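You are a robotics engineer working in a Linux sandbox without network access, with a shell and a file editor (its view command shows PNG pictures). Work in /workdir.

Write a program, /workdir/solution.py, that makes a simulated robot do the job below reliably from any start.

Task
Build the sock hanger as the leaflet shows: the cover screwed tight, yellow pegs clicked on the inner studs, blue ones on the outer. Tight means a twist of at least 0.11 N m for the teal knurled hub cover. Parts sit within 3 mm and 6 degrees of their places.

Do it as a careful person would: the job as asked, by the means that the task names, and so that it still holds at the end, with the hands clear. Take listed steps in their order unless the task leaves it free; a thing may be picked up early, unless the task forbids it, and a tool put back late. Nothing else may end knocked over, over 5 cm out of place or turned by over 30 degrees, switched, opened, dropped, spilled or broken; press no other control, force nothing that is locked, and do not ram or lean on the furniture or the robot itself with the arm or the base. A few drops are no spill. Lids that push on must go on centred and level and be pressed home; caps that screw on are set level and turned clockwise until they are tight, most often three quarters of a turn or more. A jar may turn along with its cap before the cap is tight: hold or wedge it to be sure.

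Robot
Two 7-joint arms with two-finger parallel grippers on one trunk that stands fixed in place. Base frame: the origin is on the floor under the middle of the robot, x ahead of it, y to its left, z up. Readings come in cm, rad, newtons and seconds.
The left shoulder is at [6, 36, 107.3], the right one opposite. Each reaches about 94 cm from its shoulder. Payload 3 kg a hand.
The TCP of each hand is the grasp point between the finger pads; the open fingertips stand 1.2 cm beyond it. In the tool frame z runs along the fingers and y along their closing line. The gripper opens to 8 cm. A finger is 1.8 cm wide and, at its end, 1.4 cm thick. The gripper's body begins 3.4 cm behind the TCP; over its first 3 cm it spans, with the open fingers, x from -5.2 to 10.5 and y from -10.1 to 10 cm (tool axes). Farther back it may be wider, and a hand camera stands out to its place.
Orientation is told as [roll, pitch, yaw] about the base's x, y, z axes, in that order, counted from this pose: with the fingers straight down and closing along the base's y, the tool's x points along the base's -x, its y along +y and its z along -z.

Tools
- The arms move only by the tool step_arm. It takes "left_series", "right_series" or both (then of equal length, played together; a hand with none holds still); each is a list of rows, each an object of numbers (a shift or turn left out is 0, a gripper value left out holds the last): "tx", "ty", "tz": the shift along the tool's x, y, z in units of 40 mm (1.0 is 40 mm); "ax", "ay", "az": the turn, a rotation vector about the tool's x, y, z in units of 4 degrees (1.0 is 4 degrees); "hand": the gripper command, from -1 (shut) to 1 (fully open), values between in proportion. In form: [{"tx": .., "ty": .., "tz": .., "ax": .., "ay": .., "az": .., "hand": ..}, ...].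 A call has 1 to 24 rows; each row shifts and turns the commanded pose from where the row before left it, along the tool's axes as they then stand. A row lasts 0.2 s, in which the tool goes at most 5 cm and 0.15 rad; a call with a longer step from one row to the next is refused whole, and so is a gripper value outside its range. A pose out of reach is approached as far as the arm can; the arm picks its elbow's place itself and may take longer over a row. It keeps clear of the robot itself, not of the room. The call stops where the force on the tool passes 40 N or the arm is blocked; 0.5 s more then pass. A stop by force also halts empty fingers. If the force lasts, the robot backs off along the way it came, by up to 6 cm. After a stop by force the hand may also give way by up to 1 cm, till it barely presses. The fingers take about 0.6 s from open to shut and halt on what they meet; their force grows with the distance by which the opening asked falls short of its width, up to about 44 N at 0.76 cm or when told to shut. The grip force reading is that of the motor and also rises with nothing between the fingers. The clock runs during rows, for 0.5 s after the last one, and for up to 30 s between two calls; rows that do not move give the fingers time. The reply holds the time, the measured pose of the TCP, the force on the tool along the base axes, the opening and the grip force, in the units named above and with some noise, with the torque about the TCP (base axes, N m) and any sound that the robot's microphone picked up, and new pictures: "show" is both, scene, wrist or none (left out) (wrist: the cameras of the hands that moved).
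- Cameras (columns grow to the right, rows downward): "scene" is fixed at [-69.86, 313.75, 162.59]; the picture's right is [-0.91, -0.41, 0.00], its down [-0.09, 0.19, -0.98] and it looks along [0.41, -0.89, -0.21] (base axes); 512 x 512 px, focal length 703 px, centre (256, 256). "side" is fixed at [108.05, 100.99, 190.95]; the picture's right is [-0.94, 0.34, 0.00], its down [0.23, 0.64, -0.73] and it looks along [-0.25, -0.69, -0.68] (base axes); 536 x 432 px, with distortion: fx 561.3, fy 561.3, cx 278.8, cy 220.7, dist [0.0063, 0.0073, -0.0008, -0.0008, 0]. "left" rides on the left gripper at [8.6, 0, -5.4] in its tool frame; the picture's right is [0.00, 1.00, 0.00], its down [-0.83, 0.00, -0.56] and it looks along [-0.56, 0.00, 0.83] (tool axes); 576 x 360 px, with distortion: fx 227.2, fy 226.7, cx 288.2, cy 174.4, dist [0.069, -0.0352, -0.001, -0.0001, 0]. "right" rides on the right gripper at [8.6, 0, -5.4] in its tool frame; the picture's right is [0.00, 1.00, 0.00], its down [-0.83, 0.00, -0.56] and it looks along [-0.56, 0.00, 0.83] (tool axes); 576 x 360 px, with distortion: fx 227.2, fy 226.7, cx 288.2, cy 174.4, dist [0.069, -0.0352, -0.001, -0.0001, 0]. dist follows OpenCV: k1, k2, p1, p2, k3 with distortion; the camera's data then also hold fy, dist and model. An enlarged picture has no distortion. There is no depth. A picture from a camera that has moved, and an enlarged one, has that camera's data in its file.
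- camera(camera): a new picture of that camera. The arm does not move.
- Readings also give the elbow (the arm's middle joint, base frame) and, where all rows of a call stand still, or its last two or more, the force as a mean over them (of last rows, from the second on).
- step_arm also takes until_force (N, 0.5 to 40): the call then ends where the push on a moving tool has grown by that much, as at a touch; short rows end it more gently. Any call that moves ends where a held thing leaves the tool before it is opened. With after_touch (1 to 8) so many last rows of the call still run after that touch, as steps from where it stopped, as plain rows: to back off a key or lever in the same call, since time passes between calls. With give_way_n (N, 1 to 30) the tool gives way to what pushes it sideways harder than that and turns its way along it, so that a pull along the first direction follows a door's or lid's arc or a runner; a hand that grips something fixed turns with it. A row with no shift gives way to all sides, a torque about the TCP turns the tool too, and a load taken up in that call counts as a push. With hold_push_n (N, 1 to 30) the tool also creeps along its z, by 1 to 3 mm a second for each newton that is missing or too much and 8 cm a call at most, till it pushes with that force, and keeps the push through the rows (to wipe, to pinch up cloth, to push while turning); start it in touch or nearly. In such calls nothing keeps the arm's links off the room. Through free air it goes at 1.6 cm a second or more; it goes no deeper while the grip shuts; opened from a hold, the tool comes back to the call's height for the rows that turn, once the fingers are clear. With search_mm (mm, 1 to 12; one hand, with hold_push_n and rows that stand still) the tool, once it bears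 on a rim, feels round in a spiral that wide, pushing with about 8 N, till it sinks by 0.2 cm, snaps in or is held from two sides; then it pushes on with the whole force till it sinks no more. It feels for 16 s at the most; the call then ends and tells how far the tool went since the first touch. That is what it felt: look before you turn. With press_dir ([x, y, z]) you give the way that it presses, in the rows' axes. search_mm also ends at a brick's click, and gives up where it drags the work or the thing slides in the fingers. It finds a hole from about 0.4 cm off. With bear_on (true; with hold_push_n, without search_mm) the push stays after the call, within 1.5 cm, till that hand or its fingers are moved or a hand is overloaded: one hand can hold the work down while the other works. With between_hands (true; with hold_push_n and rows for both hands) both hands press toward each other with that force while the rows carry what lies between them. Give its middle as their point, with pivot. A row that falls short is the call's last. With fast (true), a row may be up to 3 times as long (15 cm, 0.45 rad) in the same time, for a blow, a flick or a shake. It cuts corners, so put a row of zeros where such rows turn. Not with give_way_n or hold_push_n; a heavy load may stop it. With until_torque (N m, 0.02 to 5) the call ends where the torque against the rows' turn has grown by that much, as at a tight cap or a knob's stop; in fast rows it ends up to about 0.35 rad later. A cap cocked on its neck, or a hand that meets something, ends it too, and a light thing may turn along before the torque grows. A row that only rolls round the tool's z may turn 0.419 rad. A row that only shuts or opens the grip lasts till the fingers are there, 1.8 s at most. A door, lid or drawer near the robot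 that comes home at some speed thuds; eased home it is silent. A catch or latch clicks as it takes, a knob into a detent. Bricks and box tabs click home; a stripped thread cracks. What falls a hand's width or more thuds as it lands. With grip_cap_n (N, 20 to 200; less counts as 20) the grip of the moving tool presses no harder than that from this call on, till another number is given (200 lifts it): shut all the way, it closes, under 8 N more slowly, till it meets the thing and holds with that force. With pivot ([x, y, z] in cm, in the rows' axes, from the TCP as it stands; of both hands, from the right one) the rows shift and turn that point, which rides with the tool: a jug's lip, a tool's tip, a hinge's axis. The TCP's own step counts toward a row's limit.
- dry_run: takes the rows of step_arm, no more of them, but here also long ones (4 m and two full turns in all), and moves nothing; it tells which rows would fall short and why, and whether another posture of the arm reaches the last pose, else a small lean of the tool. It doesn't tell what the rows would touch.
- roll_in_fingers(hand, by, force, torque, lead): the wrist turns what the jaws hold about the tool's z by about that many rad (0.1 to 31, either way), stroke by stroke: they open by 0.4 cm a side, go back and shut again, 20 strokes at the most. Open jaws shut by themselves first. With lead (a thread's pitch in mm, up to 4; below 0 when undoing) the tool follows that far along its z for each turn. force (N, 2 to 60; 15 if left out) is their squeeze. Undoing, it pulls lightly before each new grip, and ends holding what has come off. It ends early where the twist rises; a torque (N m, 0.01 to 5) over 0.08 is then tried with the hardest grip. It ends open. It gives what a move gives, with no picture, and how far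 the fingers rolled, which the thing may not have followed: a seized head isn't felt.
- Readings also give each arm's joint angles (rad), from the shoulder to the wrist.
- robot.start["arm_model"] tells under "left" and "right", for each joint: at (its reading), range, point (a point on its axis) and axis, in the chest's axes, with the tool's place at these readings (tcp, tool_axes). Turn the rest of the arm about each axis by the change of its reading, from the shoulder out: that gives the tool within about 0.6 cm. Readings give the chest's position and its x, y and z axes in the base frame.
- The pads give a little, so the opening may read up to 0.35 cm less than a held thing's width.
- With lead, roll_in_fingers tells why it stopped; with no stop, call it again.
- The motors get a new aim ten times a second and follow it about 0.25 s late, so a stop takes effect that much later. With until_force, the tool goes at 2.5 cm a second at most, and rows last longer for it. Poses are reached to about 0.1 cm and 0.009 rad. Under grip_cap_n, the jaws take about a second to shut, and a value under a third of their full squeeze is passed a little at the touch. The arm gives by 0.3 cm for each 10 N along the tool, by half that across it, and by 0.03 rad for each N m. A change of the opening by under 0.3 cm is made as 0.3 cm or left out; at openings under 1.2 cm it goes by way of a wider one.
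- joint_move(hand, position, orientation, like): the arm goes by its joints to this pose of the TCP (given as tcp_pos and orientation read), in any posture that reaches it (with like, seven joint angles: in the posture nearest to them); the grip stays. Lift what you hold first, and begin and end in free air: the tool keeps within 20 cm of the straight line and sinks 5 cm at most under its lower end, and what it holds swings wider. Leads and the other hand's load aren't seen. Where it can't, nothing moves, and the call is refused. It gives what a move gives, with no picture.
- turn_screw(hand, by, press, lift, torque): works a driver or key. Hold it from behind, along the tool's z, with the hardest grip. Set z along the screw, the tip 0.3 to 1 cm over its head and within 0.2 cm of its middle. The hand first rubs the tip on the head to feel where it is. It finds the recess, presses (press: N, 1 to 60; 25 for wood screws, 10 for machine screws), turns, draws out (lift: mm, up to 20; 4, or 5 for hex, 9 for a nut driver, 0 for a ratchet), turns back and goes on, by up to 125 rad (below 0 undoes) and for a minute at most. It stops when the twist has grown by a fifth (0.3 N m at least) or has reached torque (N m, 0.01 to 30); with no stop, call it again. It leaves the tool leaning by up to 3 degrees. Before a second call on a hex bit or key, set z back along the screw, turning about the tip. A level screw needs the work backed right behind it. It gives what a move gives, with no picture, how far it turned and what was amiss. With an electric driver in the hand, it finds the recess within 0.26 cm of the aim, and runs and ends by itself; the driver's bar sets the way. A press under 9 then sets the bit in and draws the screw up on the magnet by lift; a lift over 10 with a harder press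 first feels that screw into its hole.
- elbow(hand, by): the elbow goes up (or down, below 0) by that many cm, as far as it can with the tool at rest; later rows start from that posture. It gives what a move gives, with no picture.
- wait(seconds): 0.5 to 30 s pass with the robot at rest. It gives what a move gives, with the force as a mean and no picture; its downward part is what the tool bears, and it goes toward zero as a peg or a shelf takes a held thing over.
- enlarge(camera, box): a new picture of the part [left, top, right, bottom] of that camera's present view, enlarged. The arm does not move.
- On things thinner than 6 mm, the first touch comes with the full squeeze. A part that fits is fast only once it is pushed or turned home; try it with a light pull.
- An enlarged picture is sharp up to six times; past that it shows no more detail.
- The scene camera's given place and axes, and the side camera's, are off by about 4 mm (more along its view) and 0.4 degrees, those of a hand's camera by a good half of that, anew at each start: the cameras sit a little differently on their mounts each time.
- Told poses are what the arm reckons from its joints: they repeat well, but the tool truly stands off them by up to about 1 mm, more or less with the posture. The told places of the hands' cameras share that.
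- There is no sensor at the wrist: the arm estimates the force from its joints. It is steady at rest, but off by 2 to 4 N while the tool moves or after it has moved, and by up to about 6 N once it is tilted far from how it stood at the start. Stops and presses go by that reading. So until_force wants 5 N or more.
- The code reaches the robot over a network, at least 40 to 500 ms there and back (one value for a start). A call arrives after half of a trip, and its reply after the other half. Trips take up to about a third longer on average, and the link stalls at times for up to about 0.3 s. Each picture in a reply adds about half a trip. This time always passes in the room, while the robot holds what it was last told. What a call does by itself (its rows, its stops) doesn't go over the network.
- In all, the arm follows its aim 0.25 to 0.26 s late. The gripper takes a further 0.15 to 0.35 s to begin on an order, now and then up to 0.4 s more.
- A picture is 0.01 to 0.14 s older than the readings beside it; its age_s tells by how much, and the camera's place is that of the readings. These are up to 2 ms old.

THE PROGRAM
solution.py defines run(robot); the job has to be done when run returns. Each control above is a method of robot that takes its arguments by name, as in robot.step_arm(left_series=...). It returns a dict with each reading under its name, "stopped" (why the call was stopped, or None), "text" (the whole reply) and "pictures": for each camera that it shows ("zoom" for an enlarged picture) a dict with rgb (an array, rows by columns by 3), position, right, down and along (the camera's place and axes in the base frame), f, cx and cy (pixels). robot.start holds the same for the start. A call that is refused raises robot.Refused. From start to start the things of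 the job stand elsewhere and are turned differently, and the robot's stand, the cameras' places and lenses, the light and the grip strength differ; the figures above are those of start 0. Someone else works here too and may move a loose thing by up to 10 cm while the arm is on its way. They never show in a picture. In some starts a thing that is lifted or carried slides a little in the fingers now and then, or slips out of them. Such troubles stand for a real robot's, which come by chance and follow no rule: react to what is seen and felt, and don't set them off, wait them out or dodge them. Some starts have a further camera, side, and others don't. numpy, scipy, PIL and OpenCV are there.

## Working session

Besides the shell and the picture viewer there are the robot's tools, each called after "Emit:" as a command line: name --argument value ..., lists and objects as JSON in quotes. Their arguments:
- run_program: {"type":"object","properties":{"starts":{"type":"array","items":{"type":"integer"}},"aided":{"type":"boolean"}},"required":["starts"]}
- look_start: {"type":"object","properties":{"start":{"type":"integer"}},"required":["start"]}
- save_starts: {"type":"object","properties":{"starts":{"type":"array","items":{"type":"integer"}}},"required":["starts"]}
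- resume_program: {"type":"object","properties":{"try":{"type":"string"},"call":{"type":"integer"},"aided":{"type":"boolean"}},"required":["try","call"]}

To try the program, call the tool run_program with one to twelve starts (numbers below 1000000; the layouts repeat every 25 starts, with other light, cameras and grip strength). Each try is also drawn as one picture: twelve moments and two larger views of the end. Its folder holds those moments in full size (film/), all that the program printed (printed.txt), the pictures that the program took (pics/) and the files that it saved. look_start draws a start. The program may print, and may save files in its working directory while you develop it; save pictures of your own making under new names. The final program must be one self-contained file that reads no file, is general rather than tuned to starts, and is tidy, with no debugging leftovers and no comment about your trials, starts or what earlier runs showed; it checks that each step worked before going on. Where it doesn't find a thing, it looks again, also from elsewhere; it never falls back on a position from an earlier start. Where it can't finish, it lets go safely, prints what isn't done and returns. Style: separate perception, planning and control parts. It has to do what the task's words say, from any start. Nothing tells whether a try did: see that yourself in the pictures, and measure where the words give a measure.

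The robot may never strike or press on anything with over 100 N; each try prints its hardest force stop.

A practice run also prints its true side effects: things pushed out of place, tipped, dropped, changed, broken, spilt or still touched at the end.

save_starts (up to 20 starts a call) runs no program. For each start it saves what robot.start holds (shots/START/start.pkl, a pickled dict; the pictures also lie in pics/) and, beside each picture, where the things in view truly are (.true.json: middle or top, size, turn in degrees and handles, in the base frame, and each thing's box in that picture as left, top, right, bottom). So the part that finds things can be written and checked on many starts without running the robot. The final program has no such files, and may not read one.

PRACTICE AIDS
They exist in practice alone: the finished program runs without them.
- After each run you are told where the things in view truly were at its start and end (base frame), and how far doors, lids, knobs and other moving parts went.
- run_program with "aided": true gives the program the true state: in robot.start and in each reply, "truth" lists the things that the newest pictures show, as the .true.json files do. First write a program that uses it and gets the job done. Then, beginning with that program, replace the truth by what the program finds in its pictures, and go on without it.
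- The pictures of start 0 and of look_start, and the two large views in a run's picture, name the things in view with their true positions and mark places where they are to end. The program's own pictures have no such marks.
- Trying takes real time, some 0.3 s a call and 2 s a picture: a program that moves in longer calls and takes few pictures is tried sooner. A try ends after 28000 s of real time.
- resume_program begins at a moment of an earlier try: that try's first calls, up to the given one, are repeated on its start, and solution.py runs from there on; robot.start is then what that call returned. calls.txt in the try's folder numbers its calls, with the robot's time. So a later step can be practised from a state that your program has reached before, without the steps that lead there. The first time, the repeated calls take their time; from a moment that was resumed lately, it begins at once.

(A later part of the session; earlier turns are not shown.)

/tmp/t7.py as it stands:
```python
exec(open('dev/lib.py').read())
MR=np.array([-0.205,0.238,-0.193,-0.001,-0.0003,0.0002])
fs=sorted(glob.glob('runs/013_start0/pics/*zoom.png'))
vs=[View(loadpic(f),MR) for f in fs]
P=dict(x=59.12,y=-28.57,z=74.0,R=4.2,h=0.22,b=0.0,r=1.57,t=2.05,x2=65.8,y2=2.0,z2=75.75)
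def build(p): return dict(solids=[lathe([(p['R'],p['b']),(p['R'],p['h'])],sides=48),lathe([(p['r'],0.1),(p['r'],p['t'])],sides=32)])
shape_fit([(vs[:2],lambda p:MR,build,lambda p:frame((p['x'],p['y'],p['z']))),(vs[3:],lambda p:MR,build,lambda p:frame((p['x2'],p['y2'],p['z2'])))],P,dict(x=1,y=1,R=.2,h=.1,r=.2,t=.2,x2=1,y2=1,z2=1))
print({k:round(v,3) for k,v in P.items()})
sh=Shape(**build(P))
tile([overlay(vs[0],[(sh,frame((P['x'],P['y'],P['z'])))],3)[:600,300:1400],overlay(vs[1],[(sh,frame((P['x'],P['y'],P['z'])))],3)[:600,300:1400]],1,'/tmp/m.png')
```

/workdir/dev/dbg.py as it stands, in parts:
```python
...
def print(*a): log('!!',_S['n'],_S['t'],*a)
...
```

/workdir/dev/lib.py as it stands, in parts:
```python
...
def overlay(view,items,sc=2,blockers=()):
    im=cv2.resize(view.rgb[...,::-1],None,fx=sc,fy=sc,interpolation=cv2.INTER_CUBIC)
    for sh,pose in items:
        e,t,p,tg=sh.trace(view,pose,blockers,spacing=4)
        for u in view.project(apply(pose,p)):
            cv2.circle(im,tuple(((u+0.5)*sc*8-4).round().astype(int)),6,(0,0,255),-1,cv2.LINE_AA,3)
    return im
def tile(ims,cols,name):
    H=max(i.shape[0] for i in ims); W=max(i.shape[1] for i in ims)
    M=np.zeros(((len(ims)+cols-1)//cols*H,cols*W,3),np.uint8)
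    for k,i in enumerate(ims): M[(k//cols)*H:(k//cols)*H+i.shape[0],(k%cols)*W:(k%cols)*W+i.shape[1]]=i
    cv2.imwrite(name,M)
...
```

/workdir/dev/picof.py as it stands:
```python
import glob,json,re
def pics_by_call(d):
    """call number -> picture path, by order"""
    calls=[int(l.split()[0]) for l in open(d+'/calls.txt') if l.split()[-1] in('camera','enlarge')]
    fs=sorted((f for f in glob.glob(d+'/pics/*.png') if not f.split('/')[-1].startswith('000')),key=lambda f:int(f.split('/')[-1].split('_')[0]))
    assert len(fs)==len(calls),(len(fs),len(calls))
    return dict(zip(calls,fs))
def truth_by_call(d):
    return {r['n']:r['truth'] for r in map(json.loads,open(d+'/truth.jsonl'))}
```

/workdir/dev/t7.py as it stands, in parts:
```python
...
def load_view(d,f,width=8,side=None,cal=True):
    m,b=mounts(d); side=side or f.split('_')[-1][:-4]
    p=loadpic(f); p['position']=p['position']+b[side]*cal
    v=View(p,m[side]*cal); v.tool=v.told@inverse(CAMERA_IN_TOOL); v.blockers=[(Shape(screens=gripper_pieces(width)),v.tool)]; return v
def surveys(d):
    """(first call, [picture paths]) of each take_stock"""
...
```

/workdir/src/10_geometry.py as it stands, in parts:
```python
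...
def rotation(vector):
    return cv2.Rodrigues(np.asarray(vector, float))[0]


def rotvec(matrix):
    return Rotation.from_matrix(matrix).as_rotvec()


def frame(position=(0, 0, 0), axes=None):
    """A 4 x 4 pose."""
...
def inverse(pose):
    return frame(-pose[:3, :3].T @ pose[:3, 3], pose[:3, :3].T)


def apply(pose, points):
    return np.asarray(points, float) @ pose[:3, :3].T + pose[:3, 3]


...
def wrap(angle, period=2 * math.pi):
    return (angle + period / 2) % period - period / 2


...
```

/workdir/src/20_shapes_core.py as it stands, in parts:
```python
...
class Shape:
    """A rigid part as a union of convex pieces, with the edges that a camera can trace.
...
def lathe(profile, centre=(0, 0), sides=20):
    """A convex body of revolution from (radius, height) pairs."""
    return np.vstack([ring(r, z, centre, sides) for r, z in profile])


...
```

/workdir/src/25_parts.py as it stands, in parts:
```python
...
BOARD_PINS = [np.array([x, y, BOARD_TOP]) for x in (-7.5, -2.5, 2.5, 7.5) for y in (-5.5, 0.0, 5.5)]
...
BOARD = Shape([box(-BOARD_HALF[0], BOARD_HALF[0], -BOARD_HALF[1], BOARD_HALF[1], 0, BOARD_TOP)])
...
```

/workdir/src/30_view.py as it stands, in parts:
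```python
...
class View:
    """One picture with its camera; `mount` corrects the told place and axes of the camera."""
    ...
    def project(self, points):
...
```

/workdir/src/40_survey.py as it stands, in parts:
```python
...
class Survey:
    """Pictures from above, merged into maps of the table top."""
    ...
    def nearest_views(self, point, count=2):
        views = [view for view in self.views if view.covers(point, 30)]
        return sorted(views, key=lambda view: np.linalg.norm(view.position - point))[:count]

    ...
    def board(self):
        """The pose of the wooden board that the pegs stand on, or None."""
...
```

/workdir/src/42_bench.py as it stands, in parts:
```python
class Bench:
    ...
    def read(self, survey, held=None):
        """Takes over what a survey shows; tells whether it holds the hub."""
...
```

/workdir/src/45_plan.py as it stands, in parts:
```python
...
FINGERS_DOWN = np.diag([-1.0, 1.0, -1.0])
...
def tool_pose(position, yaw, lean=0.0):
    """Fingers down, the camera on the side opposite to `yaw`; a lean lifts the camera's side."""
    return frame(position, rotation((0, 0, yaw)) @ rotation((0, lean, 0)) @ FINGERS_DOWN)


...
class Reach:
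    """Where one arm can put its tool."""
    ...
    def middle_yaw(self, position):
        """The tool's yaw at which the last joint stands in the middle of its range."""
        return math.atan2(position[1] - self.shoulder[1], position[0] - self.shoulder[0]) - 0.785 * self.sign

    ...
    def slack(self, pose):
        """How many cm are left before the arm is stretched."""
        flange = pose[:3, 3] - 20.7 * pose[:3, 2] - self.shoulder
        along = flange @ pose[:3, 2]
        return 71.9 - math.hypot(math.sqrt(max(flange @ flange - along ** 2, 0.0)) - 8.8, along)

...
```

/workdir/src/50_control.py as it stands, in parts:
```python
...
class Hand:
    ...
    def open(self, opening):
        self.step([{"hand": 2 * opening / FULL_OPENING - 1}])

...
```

```bash
cd /workdir && ls shots | head -3; cat > dev/ik.py <<'EOF'
exec(open('/workdir/dev/lib.py').read())
from scipy.optimize import least_squares
S=pickle.load(open(glob.glob('/workdir/shots/*/start.pkl')[0],'rb'))
def model(side):
    m=S['arm_model'][side]; return m
def fk(side,q):
    m=model(side); T=frame(S['chest position']); pts=[]
    for k in range(7):
        p=np.array(m['point'][k]); pts.append(apply(T,p))
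        T=T@frame(p)@frame(axes=rotation(np.array(m['axis'][k])*(q[k]-m['at'][k])))@frame(-p)
    return T@frame(m['tcp'],np.array(m['tool_axes']).T),pts
def ik(side,pose,q0,w=0.3):
    def f(q):
        T,_=fk(side,q); d=inverse(pose)@T
        return np.concatenate([d[:3,3],30*rotvec(d[:3,:3]),[w*q[2]]])
    r=least_squares(f,q0); return r.x,np.linalg.norm(r.fun[:6])
if __name__=='__main__':
    for side in ('right','left'):
        m=model(side); print(side,m['range']); print(fk(side,m['at'])[0][:3].round(2).tolist())
        reach=Reach(np.array(S['chest position'])+m['point'][0]); sg=reach.sign
        for x,y in ((58,36),(58,20),(68,42),(68,20)):
            p=np.array([x,y*sg,78.5]); az=math.atan2(p[1]-reach.shoulder[1],p[0]-6); print(' at',p)
            for rel in range(-120,211,30):
                yaw=az-sg*math.radians(rel); q=np.array(m['at'],float); q[6]=0
                q,e=ik(side,tool_pose(p,reach.middle_yaw(p)),q); t0=wrap(yaw-reach.middle_yaw(p))
                for t in np.linspace(0,1,6): q,e=ik(side,tool_pose(p,reach.middle_yaw(p)+t*t0),q)
                for l in np.linspace(0,1.13,10): q,e=ik(side,tool_pose(p,yaw,l),q)
                T,pts=fk(side,q); R=np.array(m['range']); mar=np.minimum(q-R[:,0],R[:,1]-q)
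                if side=='right': print('   rel',rel,q.round(2),'err',round(e,2),'margin',mar.min().round(2),mar.argmin(),'wrist z',pts[5][2].round(1),'slack',round(reach.slack(T),1))
        
EOF
python3 dev/ik.py
```

```text
0
1
10
right [[-2.86234, 2.86234], [-1.72788, 1.72788], [-2.86234, 2.86234], [0.10472, 3.03687], [-2.86234, 2.86234], [-0.57596, 3.12414], [-3.64774, 2.07694]]
[[-1.0, 0.0, 0.0, 64.1], [0.0, 1.0, -0.0, -27.55], [-0.0, -0.0, -1.0, 98.06]]
 at [ 58.  -36.   78.5]
   rel -120 [-0.27  0.58 -0.    2.26  1.67  1.08  0.33] err 0.0 margin 0.78 3 wrist z 94.9 slack 30.4
   rel -90 [-0.31  0.71  0.    1.99  1.11  1.3   0.43] err 0.0 margin 1.02 1 wrist z 94.6 slack 21.8
   rel -60 [-0.26  0.88  0.    1.65  0.7   1.59  0.42] err 0.0 margin 0.85 1 wrist z 94.6 slack 12.9
   rel -30 [-0.15  1.04 -0.    1.3   0.35  1.88  0.28] err 0.0 margin 0.68 1 wrist z 95.0 slack 6.3
   rel 0 [0.   1.13 0.   1.13 0.   2.01 0.  ] err 0.0 margin 0.6 1 wrist z 95.3 slack 3.9
   rel 30 [ 0.15  1.04  0.    1.3  -0.35  1.88 -0.28] err 0.0 margin 0.68 1 wrist z 95.0 slack 6.3
   rel 60 [ 0.26  0.88  0.    1.65 -0.7   1.59 -0.42] err 0.0 margin 0.85 1 wrist z 94.6 slack 12.9
   rel 90 [ 0.31  0.71  0.    1.99 -1.11  1.3  -0.43] err 0.0 margin 1.02 1 wrist z 94.6 slack 21.8
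   rel 120 [ 0.27  0.58 -0.    2.26 -1.67  1.08 -0.33] err 0.0 margin 0.78 3 wrist z 94.9 slack 30.4
   rel 150 [ 0.16  0.51  0.    2.42 -2.37  0.97 -0.16] err 0.0 margin 0.49 4 wrist z 95.2 slack 34.9
   rel 180 [ 0.    0.96  0.    2.42 -0.   -1.37 -3.14] err 0.0 margin -0.79 5 wrist z 79.4 slack 33.0
   rel 210 [-0.16  0.51  0.    2.42  2.37  0.97 -6.12] err 0.0 margin -2.47 6 wrist z 95.2 slack 34.9
 at [ 58.  -20.   78.5]
   rel -120 [ 0.04  0.62 -0.    2.19  1.67  1.07  0.37] err 0.0 margin 0.85 3 wrist z 94.8 slack 28.3
   rel -90 [ 0.    0.75 -0.    1.91  1.11  1.31  0.47] err 0.0 margin 0.97 1 wrist z 94.4 slack 19.7
   rel -60 [ 0.04  0.94 -0.    1.54  0.7   1.63  0.46] err 0.0 margin 0.79 1 wrist z 94.5 slack 10.7
   rel -30 [ 0.15  1.14 -0.    1.13  0.37  1.95  0.31] err 0.0 margin 0.59 1 wrist z 94.9 slack 4.0
   rel 0 [0.3  1.26 0.   0.88 0.   2.13 0.  ] err 0.0 margin 0.47 1 wrist z 95.3 slack 1.5
   rel 30 [ 0.45  1.14 -0.    1.13 -0.37  1.95 -0.31] err 0.0 margin 0.59 1 wrist z 94.9 slack 4.0
   rel 60 [ 0.55  0.93 -0.    1.54 -0.7   1.63 -0.46] err 0.0 margin 0.79 1 wrist z 94.5 slack 10.7
   rel 90 [ 0.6   0.75 -0.    1.91 -1.11  1.31 -0.47] err 0.0 margin 0.97 1 wrist z 94.4 slack 19.7
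   rel 120 [ 0.56  0.62  0.    2.19 -1.67  1.07 -0.37] err 0.0 margin 0.85 3 wrist z 94.8 slack 28.3
   rel 150 [ 0.45  0.54  0.    2.35 -2.37  0.94 -0.2 ] err 0.0 margin 0.49 4 wrist z 95.1 slack 32.8
   rel 180 [ 0.3   0.96  0.    2.36 -0.   -1.31 -3.14] err 0.0 margin -0.73 5 wrist z 79.4 slack 30.7
   rel 210 [ 0.15  0.54  0.    2.35  2.37  0.94 -6.09] err 0.0 margin -2.44 6 wrist z 95.1 slack 32.8
 at [ 68.  -42.   78.5]
   rel -120 [-0.31  0.75  0.    1.93  1.63  1.04  0.52] err 0.0 margin 0.98 1 wrist z 94.3 slack 21.3
   rel -90 [-0.36  0.91 -0.    1.6   1.1   1.36  0.62] err 0.0 margin 0.81 1 wrist z 93.8 slack 12.6
   rel -60 [-0.34  1.2   0.    1.04  0.73  1.8   0.62] err 0.0 margin 0.53 1 wrist z 93.8 slack 3.4
   rel -30 [-0.37  1.51  0.46  0.47  0.04  2.17  0.56] err 2.97 margin 0.22 1 wrist z 95.2 slack -0.0
   rel 0 [-0.1   1.45  0.    0.47 -0.    2.25  0.  ] err 5.25 margin 0.27 1 wrist z 97.3 slack -0.0
   rel 30 [ 0.18  1.51 -0.46  0.47 -0.04  2.17 -0.55] err 2.97 margin 0.22 1 wrist z 95.2 slack -0.0
   rel 60 [ 0.14  1.2   0.    1.05 -0.73  1.8  -0.62] err 0.0 margin 0.53 1 wrist z 93.8 slack 3.4
   rel 90 [ 0.17  0.91  0.    1.6  -1.1   1.36 -0.62] err 0.0 margin 0.81 1 wrist z 93.8 slack 12.6
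   rel 120 [ 0.12  0.74 -0.    1.93 -1.63  1.04 -0.52] err 0.0 margin 0.98 1 wrist z 94.3 slack 21.3
   rel 150 [ 0.01  0.66  0.    2.09 -2.33  0.83 -0.31] err 0.0 margin 0.53 4 wrist z 94.9 slack 25.7
   rel 180 [-0.1   0.99  0.    2.13 -0.   -1.11 -3.14] err 0.0 margin -0.54 5 wrist z 79.4 slack 23.3
   rel 210 [-0.21  0.66  0.    2.09  2.33  0.83 -5.97] err 0.0 margin -2.33 6 wrist z 94.9 slack 25.7
 at [ 68.  -20.   78.5]
   rel -120 [0.04 0.78 0.   1.87 1.62 1.04 0.55] err 0.0 margin 0.95 1 wrist z 94.1 slack 19.7
   rel -90 [-0.01  0.96 -0.    1.52  1.1   1.38  0.65] err 0.0 margin 0.77 1 wrist z 93.7 slack 11.0
   rel -60 [0.01 1.29 0.   0.87 0.75 1.86 0.68] err 0.0 margin 0.44 1 wrist z 93.5 slack 1.7
   rel -30 [-0.03  1.51  0.48  0.47  0.03  2.15  0.57] err 4.37 margin 0.22 1 wrist z 95.6 slack -0.0
   rel 0 [ 0.25  1.45  0.    0.47 -0.    2.23  0.  ] err 6.7 margin 0.28 1 wrist z 97.8 slack -0.0
   rel 30 [ 0.53  1.51 -0.48  0.47 -0.03  2.15 -0.56] err 4.37 margin 0.22 1 wrist z 95.6 slack -0.0
   rel 60 [ 0.49  1.29  0.    0.87 -0.75  1.86 -0.68] err 0.0 margin 0.44 1 wrist z 93.5 slack 1.7
   rel 90 [ 0.51  0.96 -0.    1.52 -1.1   1.38 -0.65] err 0.0 margin 0.77 1 wrist z 93.7 slack 11.0
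   rel 120 [ 0.46  0.78 -0.    1.87 -1.62  1.04 -0.55] err 0.0 margin 0.95 1 wrist z 94.1 slack 19.7
   rel 150 [ 0.35  0.69  0.    2.03 -2.32  0.81 -0.34] err 0.0 margin 0.54 4 wrist z 94.8 slack 24.1
   rel 180 [ 0.25  1.01  0.    2.08 -0.   -1.07 -3.14] err 0.0 margin -0.5 5 wrist z 79.4 slack 21.8
   rel 210 [ 0.15  0.69  0.    2.03  2.32  0.81 -5.95] err 0.0 margin -2.3 6 wrist z 94.8 slack 24.1
left [[-2.86234, 2.86234], [-1.72788, 1.72788], [-2.86234, 2.86234], [0.10472, 3.03687], [-2.86234, 2.86234], [-0.57596, 3.12414], [-3.64774, 2.07694]]
[[-1.0, 0.0, 0.0, 55.16], [0.0, 1.0, -0.0, 15.63], [-0.0, -0.0, -1.0, 107.1]]
 at [58.  36.  78.5]
 at [58.  20.  78.5]
 at [68.  42.  78.5]
 at [68.  20.  78.5]
```

```bash
cd /workdir && cat > dev/t9.py <<'EOF'
exec(open('/workdir/dev/lib.py').read())
ims=[]
for s in ('0','1','10'):
  S=pickle.load(open(f'shots/{s}/start.pkl','rb'))
  v=View(S['pictures']['scene'])
  for side in ('left','right'):
    T=frame(S[side+'_tcp_pos'],Rotation.from_euler('xyz',S[side+'_orientation']).as_matrix()@FINGERS_DOWN)
    c=v.project(apply(T,[(0,0,-11)]))[0].round().astype(int); sc=5
    im=cv2.resize(v.rgb[...,::-1],None,fx=sc,fy=sc,interpolation=cv2.INTER_CUBIC)
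    for p in apply(T,[(-9,0,-11),(-9,0,-15),(-5.2,0,-3.6),(0,0,0),(10.5,0,-4.1),(0,0,-20.7)]):
        cv2.circle(im,tuple(((v.project(p)+0.5)*sc).round().astype(int)),3,(0,0,255),-1)
    ims.append(im[(c[1]-40)*sc:(c[1]+40)*sc,(c[0]-40)*sc:(c[0]+40)*sc])
tile(ims,3,'m0.png')
EOF
python3 dev/t9.py
```

```text
(no output)
```

View /workdir/m0.png

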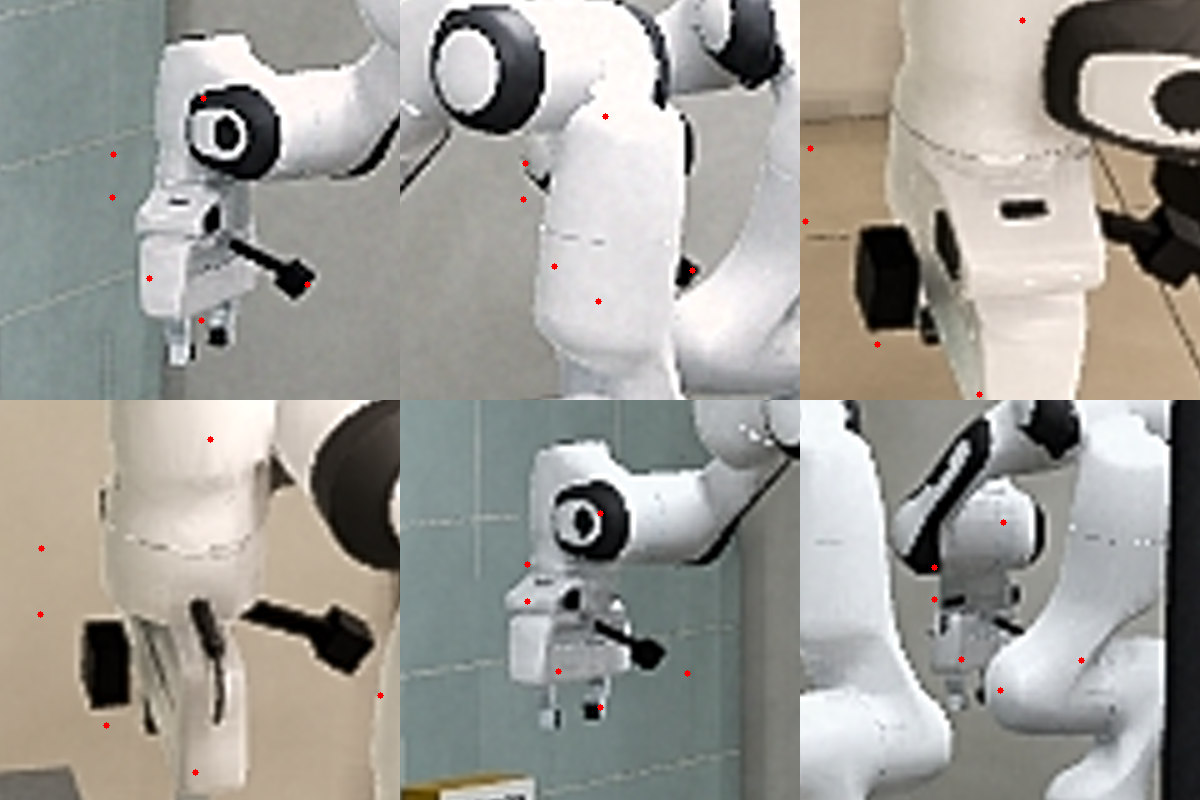

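```bash
cd /workdir && cat > dev/t10.py <<'EOF'
exec(open('/workdir/dev/t7.py').read().split("if __name__")[0])
d='runs/020_start313'
ks,fs=surveys(d)[-1]
views=[load_view(d,f) for f in fs]
s=Survey(views,74.05); P=s.board(); ims=[]
pin=Shape([lathe([(0.25,0),(0.25,0.9)],sides=12)])
for v in s.nearest_views(P[:3,3],2):
    im=overlay(v,[(BOARD,P)]+[(pin,P@frame(p)) for p in BOARD_PINS[::2]],sc=4)
    c=(v.project(P[:3,3])*4).astype(int); ims.append(im[max(c[1]-330,0):c[1]+330,max(c[0]-380,0):c[0]+380])
tile(ims,2,'m0.png')
EOF
python3 dev/t10.py
```

```text
(no output)
```

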